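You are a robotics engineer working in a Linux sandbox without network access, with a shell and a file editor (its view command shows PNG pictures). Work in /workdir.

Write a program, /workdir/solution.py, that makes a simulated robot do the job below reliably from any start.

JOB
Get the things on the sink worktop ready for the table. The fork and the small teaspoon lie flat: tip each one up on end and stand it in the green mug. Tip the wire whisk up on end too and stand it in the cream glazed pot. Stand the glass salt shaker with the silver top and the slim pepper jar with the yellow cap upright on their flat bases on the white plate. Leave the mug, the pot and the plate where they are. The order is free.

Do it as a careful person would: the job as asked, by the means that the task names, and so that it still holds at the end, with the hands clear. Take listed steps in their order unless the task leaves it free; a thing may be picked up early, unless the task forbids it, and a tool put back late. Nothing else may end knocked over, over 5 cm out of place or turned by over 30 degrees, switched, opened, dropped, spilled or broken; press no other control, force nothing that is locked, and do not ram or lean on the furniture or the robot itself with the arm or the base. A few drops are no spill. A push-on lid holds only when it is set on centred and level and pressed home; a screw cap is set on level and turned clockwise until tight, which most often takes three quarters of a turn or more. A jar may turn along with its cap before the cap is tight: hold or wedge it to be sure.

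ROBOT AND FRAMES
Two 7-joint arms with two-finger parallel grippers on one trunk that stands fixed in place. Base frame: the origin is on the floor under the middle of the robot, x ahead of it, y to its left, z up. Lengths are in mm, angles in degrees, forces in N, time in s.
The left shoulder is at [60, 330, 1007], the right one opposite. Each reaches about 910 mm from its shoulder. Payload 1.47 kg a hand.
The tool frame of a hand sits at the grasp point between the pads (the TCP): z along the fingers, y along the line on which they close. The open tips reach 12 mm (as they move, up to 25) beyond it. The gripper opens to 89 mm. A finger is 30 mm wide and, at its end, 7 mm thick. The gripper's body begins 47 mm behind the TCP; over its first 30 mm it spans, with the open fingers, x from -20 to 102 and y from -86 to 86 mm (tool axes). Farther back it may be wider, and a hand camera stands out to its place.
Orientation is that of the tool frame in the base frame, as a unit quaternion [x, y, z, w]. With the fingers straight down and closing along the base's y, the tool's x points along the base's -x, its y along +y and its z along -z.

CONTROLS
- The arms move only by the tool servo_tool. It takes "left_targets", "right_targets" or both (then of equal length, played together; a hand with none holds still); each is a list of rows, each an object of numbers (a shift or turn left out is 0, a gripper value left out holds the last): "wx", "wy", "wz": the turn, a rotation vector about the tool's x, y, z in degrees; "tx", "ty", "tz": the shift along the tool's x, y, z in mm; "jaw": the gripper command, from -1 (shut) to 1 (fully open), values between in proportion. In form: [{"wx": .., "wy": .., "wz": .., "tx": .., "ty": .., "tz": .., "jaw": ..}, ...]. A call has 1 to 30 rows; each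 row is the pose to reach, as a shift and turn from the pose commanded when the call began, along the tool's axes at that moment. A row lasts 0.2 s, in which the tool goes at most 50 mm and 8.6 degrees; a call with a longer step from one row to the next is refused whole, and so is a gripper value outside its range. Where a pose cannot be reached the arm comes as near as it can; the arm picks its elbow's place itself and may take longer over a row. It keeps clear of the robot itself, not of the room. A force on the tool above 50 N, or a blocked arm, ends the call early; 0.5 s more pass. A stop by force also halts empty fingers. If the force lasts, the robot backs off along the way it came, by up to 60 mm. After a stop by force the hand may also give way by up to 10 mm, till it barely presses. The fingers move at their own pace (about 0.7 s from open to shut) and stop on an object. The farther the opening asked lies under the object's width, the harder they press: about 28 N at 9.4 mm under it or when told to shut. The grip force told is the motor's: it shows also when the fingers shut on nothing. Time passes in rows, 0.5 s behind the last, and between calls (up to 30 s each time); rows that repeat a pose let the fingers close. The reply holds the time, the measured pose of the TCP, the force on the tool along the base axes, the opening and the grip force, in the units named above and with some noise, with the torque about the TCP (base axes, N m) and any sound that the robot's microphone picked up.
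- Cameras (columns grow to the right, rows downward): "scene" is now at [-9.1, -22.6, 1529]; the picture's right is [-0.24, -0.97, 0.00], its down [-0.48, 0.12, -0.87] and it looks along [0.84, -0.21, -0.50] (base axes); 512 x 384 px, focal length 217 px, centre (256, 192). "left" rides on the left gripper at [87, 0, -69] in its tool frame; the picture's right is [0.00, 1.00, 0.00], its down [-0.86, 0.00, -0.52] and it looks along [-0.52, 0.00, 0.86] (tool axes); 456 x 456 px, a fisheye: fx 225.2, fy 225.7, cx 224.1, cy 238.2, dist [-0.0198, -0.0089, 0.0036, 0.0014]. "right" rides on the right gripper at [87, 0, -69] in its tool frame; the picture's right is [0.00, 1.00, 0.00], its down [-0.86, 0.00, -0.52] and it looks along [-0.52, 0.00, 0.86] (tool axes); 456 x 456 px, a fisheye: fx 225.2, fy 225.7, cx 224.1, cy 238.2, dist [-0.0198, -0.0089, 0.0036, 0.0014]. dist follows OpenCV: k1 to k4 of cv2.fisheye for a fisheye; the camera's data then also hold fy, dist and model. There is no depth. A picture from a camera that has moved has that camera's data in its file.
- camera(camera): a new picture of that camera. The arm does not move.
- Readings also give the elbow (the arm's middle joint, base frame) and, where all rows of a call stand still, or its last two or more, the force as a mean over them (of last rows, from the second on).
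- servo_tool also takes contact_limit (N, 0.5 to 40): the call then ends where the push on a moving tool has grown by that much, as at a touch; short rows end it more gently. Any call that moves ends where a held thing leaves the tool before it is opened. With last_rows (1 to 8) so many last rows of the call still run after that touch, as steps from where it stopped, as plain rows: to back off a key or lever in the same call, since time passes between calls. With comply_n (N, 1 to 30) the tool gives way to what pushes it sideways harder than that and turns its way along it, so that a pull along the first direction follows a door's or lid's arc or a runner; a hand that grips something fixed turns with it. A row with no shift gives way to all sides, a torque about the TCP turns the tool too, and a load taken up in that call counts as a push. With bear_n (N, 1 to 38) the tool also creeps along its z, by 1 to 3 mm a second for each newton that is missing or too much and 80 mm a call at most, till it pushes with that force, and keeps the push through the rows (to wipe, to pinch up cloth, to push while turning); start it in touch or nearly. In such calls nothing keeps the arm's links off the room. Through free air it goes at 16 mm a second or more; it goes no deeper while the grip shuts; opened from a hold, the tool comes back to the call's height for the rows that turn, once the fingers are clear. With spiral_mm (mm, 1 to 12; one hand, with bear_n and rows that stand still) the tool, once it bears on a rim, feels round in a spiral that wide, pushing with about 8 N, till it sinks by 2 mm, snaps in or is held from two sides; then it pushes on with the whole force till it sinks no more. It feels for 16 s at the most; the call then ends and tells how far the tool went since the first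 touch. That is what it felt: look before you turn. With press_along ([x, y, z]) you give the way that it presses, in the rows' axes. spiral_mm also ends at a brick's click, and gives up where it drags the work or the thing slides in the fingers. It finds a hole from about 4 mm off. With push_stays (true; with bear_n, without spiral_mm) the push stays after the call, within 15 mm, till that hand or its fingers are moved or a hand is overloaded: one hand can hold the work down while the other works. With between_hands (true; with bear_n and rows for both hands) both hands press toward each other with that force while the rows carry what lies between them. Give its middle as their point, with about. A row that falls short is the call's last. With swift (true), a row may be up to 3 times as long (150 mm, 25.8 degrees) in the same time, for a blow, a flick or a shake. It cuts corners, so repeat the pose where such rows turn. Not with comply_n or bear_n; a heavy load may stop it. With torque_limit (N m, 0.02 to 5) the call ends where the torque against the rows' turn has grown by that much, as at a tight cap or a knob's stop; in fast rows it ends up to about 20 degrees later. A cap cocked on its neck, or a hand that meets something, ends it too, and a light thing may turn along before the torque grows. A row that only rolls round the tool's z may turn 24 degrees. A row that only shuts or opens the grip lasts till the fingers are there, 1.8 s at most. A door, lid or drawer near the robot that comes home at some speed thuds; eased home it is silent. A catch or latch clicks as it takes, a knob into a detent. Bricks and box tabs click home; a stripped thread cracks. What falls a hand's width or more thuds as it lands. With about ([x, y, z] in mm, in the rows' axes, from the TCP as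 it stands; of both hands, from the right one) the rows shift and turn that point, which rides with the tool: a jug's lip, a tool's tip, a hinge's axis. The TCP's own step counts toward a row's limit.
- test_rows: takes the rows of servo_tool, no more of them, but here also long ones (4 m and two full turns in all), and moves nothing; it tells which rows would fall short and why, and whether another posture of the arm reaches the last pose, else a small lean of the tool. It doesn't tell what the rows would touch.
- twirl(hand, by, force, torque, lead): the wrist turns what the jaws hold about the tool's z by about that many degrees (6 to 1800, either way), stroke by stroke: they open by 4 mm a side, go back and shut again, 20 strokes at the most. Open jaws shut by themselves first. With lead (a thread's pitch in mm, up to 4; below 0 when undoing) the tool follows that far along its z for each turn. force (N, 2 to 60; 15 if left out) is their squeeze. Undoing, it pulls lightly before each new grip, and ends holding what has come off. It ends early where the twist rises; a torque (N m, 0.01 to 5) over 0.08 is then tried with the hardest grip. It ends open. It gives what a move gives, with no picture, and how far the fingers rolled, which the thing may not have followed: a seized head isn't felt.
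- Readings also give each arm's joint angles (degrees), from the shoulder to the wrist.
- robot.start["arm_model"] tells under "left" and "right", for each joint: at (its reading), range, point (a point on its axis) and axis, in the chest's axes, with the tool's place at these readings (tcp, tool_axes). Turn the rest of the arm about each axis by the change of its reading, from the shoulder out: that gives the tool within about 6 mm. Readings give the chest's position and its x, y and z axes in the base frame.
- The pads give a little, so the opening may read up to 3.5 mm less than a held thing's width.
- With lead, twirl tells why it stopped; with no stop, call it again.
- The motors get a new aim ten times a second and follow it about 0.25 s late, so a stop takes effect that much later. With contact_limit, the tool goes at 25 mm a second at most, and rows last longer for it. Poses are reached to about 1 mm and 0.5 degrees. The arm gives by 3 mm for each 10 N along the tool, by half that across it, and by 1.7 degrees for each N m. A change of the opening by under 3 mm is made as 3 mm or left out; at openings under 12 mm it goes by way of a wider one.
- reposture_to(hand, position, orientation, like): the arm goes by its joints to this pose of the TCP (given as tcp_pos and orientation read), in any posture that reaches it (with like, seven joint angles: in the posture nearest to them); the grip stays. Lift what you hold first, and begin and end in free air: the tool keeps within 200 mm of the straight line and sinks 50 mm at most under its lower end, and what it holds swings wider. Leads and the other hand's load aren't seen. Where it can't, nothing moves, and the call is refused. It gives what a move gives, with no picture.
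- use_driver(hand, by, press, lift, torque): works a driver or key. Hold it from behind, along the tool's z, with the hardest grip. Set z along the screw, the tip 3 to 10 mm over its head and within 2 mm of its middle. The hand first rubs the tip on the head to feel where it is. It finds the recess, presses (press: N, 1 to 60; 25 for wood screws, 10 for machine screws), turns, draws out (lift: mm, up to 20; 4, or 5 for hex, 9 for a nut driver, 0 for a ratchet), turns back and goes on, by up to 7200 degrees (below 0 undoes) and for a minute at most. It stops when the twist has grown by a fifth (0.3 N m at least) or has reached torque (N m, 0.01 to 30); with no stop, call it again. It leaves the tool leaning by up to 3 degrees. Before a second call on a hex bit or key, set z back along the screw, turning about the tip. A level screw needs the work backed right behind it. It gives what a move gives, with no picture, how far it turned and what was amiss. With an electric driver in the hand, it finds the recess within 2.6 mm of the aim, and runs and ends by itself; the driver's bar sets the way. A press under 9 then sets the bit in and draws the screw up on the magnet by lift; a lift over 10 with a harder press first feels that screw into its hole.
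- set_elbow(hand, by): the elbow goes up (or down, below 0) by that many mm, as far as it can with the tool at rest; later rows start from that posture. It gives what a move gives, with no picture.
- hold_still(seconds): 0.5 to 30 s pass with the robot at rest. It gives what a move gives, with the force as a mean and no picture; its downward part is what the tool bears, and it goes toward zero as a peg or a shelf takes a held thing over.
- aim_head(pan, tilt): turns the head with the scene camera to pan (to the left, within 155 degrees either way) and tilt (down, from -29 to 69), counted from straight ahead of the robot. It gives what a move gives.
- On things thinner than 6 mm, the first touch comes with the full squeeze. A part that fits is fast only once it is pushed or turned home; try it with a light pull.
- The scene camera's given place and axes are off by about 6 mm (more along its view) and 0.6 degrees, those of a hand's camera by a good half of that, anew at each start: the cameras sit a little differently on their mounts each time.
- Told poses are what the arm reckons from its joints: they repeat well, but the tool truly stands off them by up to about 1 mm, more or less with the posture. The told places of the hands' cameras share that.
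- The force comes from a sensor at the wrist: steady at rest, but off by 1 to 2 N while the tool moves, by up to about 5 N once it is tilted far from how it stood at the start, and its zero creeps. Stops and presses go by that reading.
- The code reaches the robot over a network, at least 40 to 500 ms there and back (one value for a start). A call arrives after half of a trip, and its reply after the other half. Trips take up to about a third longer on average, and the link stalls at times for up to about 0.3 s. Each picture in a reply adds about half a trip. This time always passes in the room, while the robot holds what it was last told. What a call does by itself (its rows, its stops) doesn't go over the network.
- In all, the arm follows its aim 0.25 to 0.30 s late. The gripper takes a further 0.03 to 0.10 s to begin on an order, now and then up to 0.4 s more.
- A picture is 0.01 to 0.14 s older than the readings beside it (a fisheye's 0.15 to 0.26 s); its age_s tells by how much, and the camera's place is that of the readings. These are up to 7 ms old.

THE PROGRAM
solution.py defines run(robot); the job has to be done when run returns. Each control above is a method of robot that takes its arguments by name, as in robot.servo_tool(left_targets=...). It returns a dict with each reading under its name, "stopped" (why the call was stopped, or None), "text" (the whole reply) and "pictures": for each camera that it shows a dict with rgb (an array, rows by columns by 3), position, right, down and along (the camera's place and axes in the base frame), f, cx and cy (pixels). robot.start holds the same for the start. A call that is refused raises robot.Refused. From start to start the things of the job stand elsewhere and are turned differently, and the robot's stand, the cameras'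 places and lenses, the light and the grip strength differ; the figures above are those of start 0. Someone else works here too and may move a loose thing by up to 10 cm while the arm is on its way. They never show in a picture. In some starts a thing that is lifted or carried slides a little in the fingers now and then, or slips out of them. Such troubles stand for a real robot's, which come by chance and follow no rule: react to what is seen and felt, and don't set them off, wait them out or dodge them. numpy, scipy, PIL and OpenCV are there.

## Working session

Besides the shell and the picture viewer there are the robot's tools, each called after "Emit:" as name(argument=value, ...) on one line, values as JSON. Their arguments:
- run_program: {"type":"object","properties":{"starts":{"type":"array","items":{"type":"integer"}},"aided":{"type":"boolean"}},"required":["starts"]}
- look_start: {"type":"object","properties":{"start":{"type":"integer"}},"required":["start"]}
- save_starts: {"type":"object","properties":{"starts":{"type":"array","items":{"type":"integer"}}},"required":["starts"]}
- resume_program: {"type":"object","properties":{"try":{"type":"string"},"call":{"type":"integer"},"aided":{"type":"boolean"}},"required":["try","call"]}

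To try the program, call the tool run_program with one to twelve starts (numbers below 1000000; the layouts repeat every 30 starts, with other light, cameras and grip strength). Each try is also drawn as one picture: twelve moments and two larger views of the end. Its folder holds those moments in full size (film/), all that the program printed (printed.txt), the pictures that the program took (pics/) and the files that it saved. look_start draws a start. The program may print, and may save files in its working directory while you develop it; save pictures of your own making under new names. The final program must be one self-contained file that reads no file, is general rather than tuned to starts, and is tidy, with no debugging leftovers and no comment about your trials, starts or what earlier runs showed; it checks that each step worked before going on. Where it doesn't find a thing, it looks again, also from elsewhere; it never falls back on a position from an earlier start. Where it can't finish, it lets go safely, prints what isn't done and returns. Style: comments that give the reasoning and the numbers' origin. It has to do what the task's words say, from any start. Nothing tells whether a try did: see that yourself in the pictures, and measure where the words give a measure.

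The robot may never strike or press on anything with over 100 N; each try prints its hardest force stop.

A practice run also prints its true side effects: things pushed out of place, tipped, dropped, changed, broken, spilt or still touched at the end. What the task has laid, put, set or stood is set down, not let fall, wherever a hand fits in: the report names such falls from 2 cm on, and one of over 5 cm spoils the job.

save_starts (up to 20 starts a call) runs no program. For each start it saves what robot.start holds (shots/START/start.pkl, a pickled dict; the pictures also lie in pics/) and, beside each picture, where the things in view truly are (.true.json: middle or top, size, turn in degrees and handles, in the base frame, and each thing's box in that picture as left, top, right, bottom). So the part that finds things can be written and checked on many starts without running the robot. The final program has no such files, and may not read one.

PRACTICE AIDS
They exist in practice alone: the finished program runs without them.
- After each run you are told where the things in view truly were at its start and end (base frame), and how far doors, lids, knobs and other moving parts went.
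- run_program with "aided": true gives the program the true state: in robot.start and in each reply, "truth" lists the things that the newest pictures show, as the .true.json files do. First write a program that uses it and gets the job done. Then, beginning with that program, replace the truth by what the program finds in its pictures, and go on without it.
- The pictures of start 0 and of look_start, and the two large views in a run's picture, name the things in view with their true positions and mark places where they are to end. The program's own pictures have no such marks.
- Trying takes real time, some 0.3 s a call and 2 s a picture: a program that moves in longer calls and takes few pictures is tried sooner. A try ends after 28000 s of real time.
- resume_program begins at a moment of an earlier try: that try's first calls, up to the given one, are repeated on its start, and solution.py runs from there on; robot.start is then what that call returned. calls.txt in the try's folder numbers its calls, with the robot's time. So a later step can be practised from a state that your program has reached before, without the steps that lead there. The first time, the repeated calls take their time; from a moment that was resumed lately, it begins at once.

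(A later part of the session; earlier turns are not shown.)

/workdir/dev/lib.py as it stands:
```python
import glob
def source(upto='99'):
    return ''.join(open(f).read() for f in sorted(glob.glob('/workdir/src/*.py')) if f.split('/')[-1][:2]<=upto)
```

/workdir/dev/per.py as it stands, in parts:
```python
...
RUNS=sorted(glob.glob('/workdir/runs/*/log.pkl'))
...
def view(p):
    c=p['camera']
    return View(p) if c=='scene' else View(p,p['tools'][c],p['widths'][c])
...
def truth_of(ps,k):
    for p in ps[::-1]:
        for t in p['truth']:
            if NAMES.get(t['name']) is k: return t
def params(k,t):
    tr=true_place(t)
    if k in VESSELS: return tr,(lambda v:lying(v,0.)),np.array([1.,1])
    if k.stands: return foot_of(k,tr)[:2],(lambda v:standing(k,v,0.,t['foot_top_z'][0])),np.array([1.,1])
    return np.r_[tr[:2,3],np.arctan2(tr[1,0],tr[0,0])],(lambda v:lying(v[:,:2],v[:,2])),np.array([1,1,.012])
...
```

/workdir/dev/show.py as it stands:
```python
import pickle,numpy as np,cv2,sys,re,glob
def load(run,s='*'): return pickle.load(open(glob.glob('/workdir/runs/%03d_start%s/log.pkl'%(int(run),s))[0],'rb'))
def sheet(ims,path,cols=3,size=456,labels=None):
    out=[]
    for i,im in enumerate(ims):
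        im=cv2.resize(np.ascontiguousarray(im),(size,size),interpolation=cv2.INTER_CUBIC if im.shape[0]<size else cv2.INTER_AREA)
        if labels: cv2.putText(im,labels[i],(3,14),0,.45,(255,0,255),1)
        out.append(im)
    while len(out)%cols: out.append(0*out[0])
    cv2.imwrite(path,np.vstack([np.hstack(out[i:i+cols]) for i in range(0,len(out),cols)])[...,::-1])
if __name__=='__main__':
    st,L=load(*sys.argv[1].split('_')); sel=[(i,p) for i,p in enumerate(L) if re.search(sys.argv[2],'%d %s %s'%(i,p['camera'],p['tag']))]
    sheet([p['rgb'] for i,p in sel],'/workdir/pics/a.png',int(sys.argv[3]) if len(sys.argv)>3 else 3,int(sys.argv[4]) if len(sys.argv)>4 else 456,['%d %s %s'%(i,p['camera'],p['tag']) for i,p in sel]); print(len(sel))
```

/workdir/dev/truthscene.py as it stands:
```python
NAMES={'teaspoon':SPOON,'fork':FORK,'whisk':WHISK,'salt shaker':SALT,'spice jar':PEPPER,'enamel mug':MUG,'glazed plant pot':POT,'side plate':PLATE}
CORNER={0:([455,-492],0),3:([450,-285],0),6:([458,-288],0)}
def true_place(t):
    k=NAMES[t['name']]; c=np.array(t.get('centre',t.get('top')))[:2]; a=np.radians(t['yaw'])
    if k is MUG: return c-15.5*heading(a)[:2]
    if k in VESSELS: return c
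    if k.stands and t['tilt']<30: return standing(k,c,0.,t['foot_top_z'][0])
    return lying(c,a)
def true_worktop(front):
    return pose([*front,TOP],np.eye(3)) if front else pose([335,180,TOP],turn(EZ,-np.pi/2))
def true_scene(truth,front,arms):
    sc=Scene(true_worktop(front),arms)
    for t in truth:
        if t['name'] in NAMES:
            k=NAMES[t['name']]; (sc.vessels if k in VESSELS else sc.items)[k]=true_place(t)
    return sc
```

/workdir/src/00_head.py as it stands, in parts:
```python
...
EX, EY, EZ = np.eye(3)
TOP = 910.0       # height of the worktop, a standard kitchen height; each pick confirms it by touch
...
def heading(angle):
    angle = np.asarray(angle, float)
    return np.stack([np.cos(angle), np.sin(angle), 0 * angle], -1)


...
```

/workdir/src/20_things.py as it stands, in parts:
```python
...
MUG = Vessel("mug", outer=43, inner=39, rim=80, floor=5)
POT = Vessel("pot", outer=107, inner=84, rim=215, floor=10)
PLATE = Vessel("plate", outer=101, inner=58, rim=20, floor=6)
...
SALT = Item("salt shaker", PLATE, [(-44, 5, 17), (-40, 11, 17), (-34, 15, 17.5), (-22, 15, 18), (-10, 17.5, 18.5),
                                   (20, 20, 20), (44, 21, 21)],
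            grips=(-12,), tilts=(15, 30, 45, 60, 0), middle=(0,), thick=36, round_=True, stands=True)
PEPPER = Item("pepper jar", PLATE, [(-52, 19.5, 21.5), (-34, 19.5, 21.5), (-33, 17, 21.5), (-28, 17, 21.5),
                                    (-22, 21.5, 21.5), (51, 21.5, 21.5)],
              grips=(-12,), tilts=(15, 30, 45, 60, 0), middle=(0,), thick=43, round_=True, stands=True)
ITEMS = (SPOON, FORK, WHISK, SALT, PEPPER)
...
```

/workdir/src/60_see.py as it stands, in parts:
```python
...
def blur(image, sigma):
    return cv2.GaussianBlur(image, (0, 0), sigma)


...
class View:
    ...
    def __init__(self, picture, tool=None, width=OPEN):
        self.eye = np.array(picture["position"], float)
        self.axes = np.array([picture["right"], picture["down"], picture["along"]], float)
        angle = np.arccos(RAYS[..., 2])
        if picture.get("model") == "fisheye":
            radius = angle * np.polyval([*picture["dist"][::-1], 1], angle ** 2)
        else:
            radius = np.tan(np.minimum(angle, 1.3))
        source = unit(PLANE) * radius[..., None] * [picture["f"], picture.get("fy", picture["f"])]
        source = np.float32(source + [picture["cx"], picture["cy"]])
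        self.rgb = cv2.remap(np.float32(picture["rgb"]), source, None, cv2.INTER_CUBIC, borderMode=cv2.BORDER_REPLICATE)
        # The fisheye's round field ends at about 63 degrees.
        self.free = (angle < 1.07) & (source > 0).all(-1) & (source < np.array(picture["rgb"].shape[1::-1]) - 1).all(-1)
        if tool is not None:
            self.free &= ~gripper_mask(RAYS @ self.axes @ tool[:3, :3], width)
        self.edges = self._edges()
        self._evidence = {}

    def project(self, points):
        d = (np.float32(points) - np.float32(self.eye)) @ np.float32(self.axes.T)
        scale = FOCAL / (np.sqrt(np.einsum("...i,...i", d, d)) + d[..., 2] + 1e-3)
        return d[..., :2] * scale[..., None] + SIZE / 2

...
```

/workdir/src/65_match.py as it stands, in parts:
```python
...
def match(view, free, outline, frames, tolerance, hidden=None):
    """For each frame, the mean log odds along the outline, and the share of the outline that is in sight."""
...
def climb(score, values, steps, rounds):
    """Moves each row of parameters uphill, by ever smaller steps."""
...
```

View /workdir/pics/a.png

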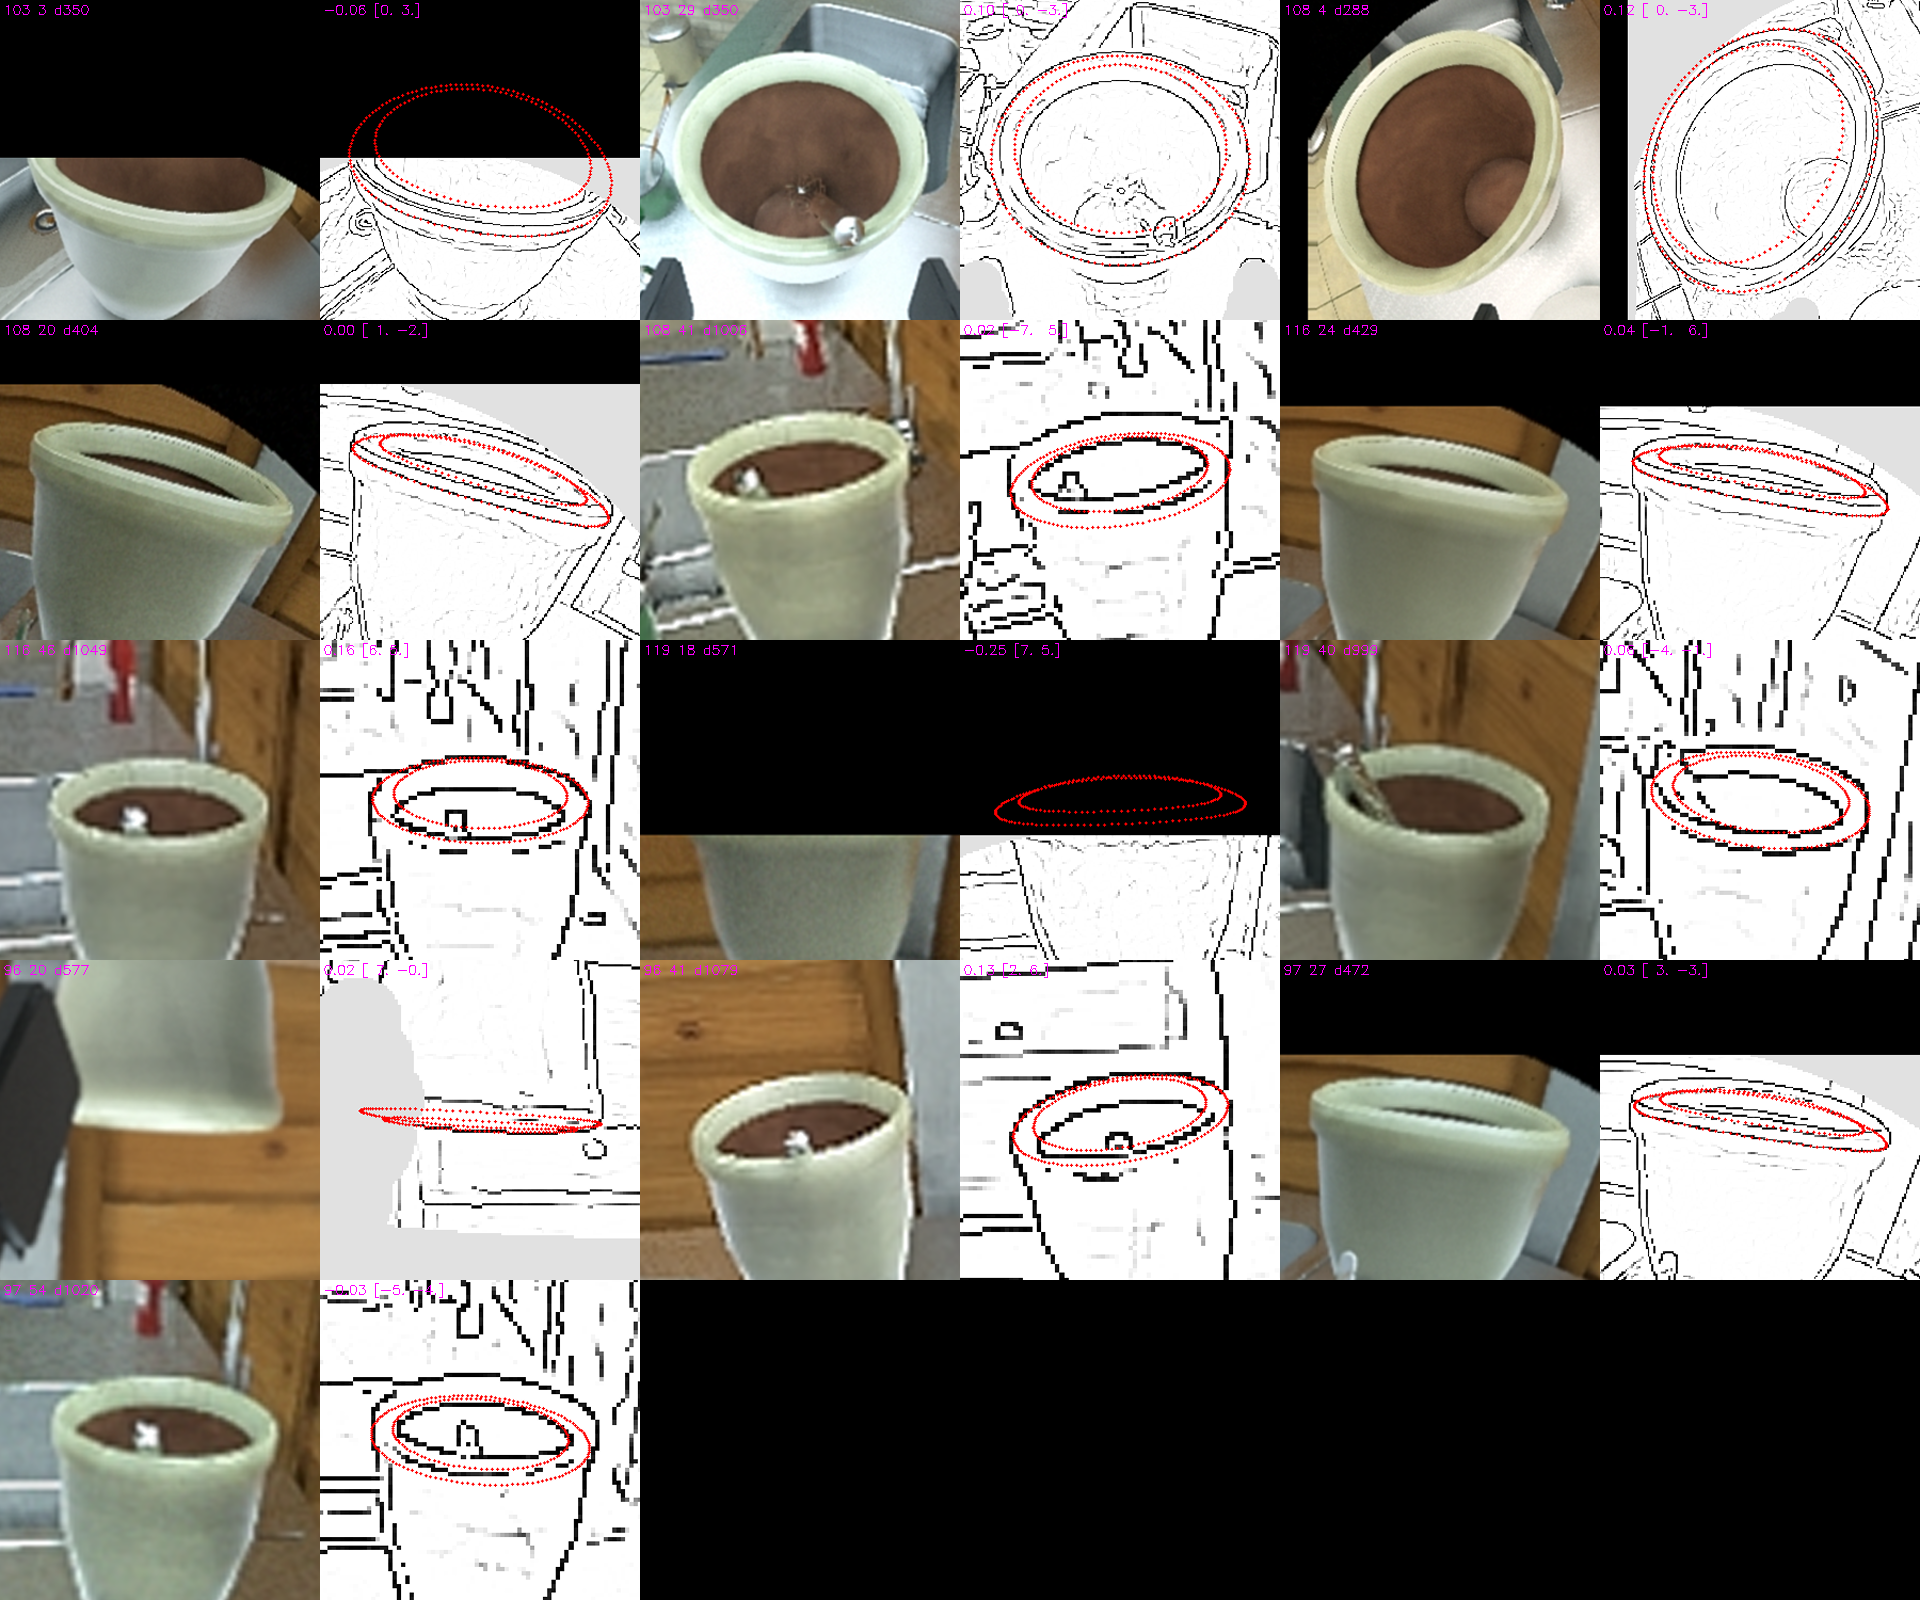

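```bash
cd /workdir/dev; cat > learn.py <<'EOF'
from per import *
# heat maps of edge evidence over (radius, height): far arc, near arc, side line
CFG={POT:(np.arange(40,120,1.),np.arange(-10,230,2.)),MUG:(np.arange(20,60,.5),np.arange(-8,112,1.)),PLATE:(np.arange(40,120,1.),np.arange(-20,40,.5)),SALT:(np.arange(4,30,.325),np.arange(-10,110,1.)),PEPPER:(np.arange(4,30,.325),np.arange(-10,110,1.))}
acc={k:np.zeros((3,2,len(z),len(r))) for k,(r,z) in CFG.items()}
for run in RUNS:
    st,L=pickle.load(open(run,'rb'))
    for p in L:
        if p['camera']=='scene' or not re.match('survey|close|check|hover',p['tag']): continue
        v=None
        for k,(r,z) in CFG.items():
            t=truth_of([p],k)
            if t is None or t['tilt']>3: continue
            c=np.array(t.get('centre',t.get('top')),float); d=np.linalg.norm(p['position']-c)
            if d>(520 if k in (POT,PLATE) else 380): continue
            v=v or view(p); near=np.minimum(blur(v.edges,1.)*3,1)
            val,place,s_=params(k,t)
            z0=t['foot_top_z'][0] if k in ITEMS else TOP
            if k is not POT:
                b,o=climb(lambda x:match(v,v.free,OUTLINES[k],place(x),2.)[0],val[None],s_*2,4); val=b[0]
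            a0=np.arctan2(*(v.eye[:2]-val)[::-1]); R,Z=np.meshgrid(r,z)
            def add(ch,P,T):
                u=v.project(P); w=v.project(P+T)-u; col,row=np.moveaxis(np.clip(u+.5,0,SIZE-1).astype(int),-1,0)
                dd=(np.arctan2(w[...,1],w[...,0])*BINS/np.pi+2*BINS+.5).astype(int)%BINS
                f=v.free[row,col]; acc[k][ch,0]+=near[row,col,dd]*f; acc[k][ch,1]+=f
            O=np.r_[val,z0]+Z[...,None]*EZ
            for ch,base in ((0,np.pi),(1,0)):
                for a in np.radians(np.arange(-75,76,15))+base+a0: add(ch,O+R[...,None]*heading(a),heading(a+np.pi/2))
            h=np.linalg.norm(v.eye[:2]-val)
            if h>r.max()*1.6:
                for sg in (1,-1):
                    a=a0+sg*np.arccos(R/h); add(2,O+R[...,None]*heading(a),EZ)
ims=[]
for k,(r,z) in CFG.items():
    row=[]
    for ch in range(3):
        m=acc[k][ch,0]/np.maximum(acc[k][ch,1],1)
        im=cv2.applyColorMap(cv2.resize((np.clip(m/.9,0,1)*255).astype('u1')[::-1],(240,480),interpolation=cv2.INTER_NEAREST),cv2.COLORMAP_JET)
        for i in range(0,len(z),10): cv2.putText(im,'%.0f'%z[i],(0,478-4*i+2),0,.35,(255,255,255))
        for i in range(10,len(r),10): cv2.putText(im,'%.0f'%r[i],(3*i-6,10),0,.35,(255,255,255))
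        row.append(im)
        from scipy.ndimage import maximum_filter
        pk=np.argwhere((m==maximum_filter(m,9))&(m>.4)); print(k.name,ch,[(float(r[j].round(1)),float(z[i]),float(m[i,j].round(2))) for i,j in pk][:14])
    ims.append(np.hstack(row))
ims.append(0*ims[0])
cv2.imwrite('/workdir/pics/a.png',np.vstack([np.hstack(ims[i:i+2]) for i in (0,2,4)]))
EOF
timeout 570 python3 learn.py
```

```text
Traceback (most recent call last):
  File "/workdir/dev/learn.py", line 12, in <module>
    if t is None or t['tilt']>3: continue
                    ~^^^^^^^^
KeyError: 'tilt'
```

View /workdir/pics/a.png

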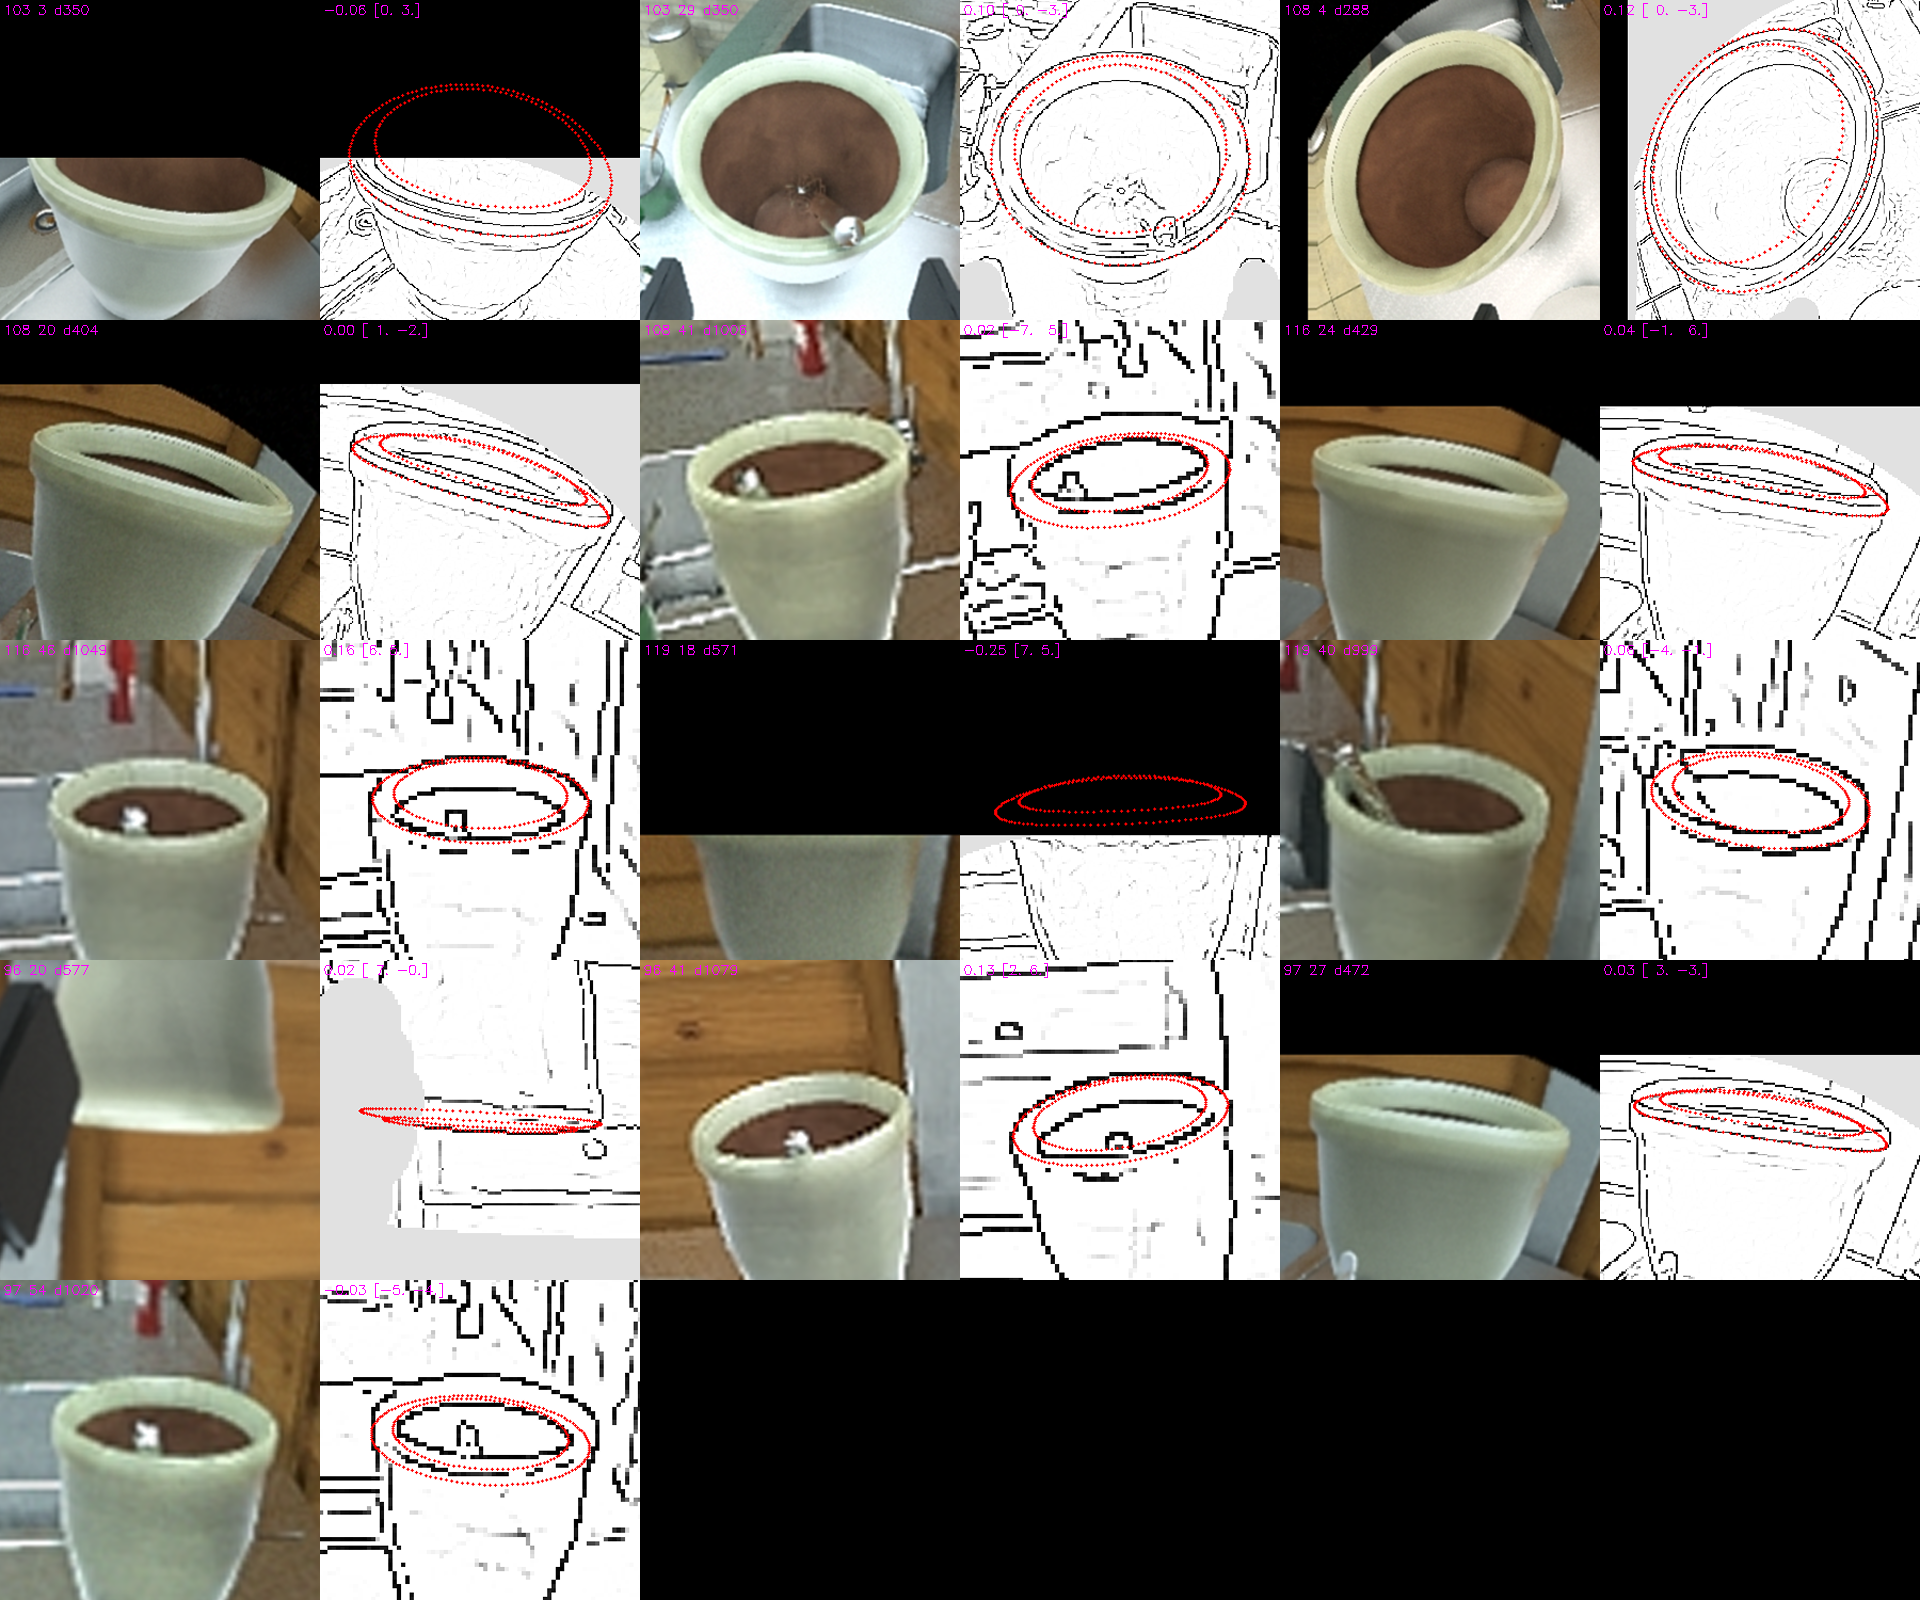

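```bash
cd /workdir/dev; ls -la . src; wc -l src/*
```

```text
.:
total 6800
drwxr-xr-x 2 agent agent    4096 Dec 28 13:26 .
drwxr-xr-x 8 agent agent    4096 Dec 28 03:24 ..
-rw-r--r-- 1 agent agent    1309 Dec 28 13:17 avg.py
-rw-r--r-- 1 agent agent    2540 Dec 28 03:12 base0.py
-rw-r--r-- 1 agent agent     219 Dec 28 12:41 build.py
-rw-r--r-- 1 agent agent    1281 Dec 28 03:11 cam.py
-rw-r--r-- 1 agent agent    1913 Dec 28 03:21 carve.py
-rw-r--r-- 1 agent agent     320 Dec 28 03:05 common.py
-rw-r--r-- 1 agent agent    2065 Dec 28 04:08 exp_pinch.py
-rw-r--r-- 1 agent agent    1169 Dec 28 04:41 exp_rep.py
-rw-r--r-- 1 agent agent    2407 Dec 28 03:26 exp_shapes.py
-rw-r--r-- 1 agent agent    2087 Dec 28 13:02 eyes_truth.py
-rw-r--r-- 1 agent agent     369 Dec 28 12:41 guard.py
-rw-r--r-- 1 agent agent 6839478 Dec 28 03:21 hull.pkl
-rw-r--r-- 1 agent agent     848 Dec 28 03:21 hullview.py
-rw-r--r-- 1 agent agent    2497 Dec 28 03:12 kin.py
-rw-r--r-- 1 agent agent    2772 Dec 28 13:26 learn.py
-rw-r--r-- 1 agent agent     148 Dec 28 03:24 lib.py
-rw-r--r-- 1 agent agent    1796 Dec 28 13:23 per.py
-rw-r--r-- 1 agent agent    1497 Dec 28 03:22 rect.py
-rw-r--r-- 1 agent agent    1003 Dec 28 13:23 show.py
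-rw-r--r-- 1 agent agent    2094 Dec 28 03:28 shp.py
-rw-r--r-- 1 agent agent    2362 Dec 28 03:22 sph.py
-rw-r--r-- 1 agent agent    1078 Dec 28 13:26 t_crop.py
-rw-r--r-- 1 agent agent     925 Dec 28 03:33 t_dbg.py
-rw-r--r-- 1 agent agent     511 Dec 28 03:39 t_park.py
-rw-r--r-- 1 agent agent     864 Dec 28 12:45 t_plan.py
-rw-r--r-- 1 agent agent     923 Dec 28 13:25 t_top.py
-rw-r--r-- 1 agent agent    1721 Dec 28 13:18 t_ves.py
-rw-r--r-- 1 agent agent     842 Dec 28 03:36 truthscene.py
-rw-r--r-- 1 agent agent     965 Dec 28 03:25 wall.pyls: cannot access 'src': No such file or directory
wc: 'src/*': No such file or directory
```

```bash
cd /workdir/dev; cat src/00_head.py src/10_arm.py src/20_things.py src/30_room.py
```

```text
cat: src/00_head.py: No such file or directory
cat: src/10_arm.py: No such file or directory
cat: src/20_things.py: No such file or directory
cat: src/30_room.py: No such file or directory
```

```bash
cd /workdir/dev; cat src/40_rig.py src/50_plan.py
```

```text
cat: src/40_rig.py: No such file or directory
cat: src/50_plan.py: No such file or directory
```

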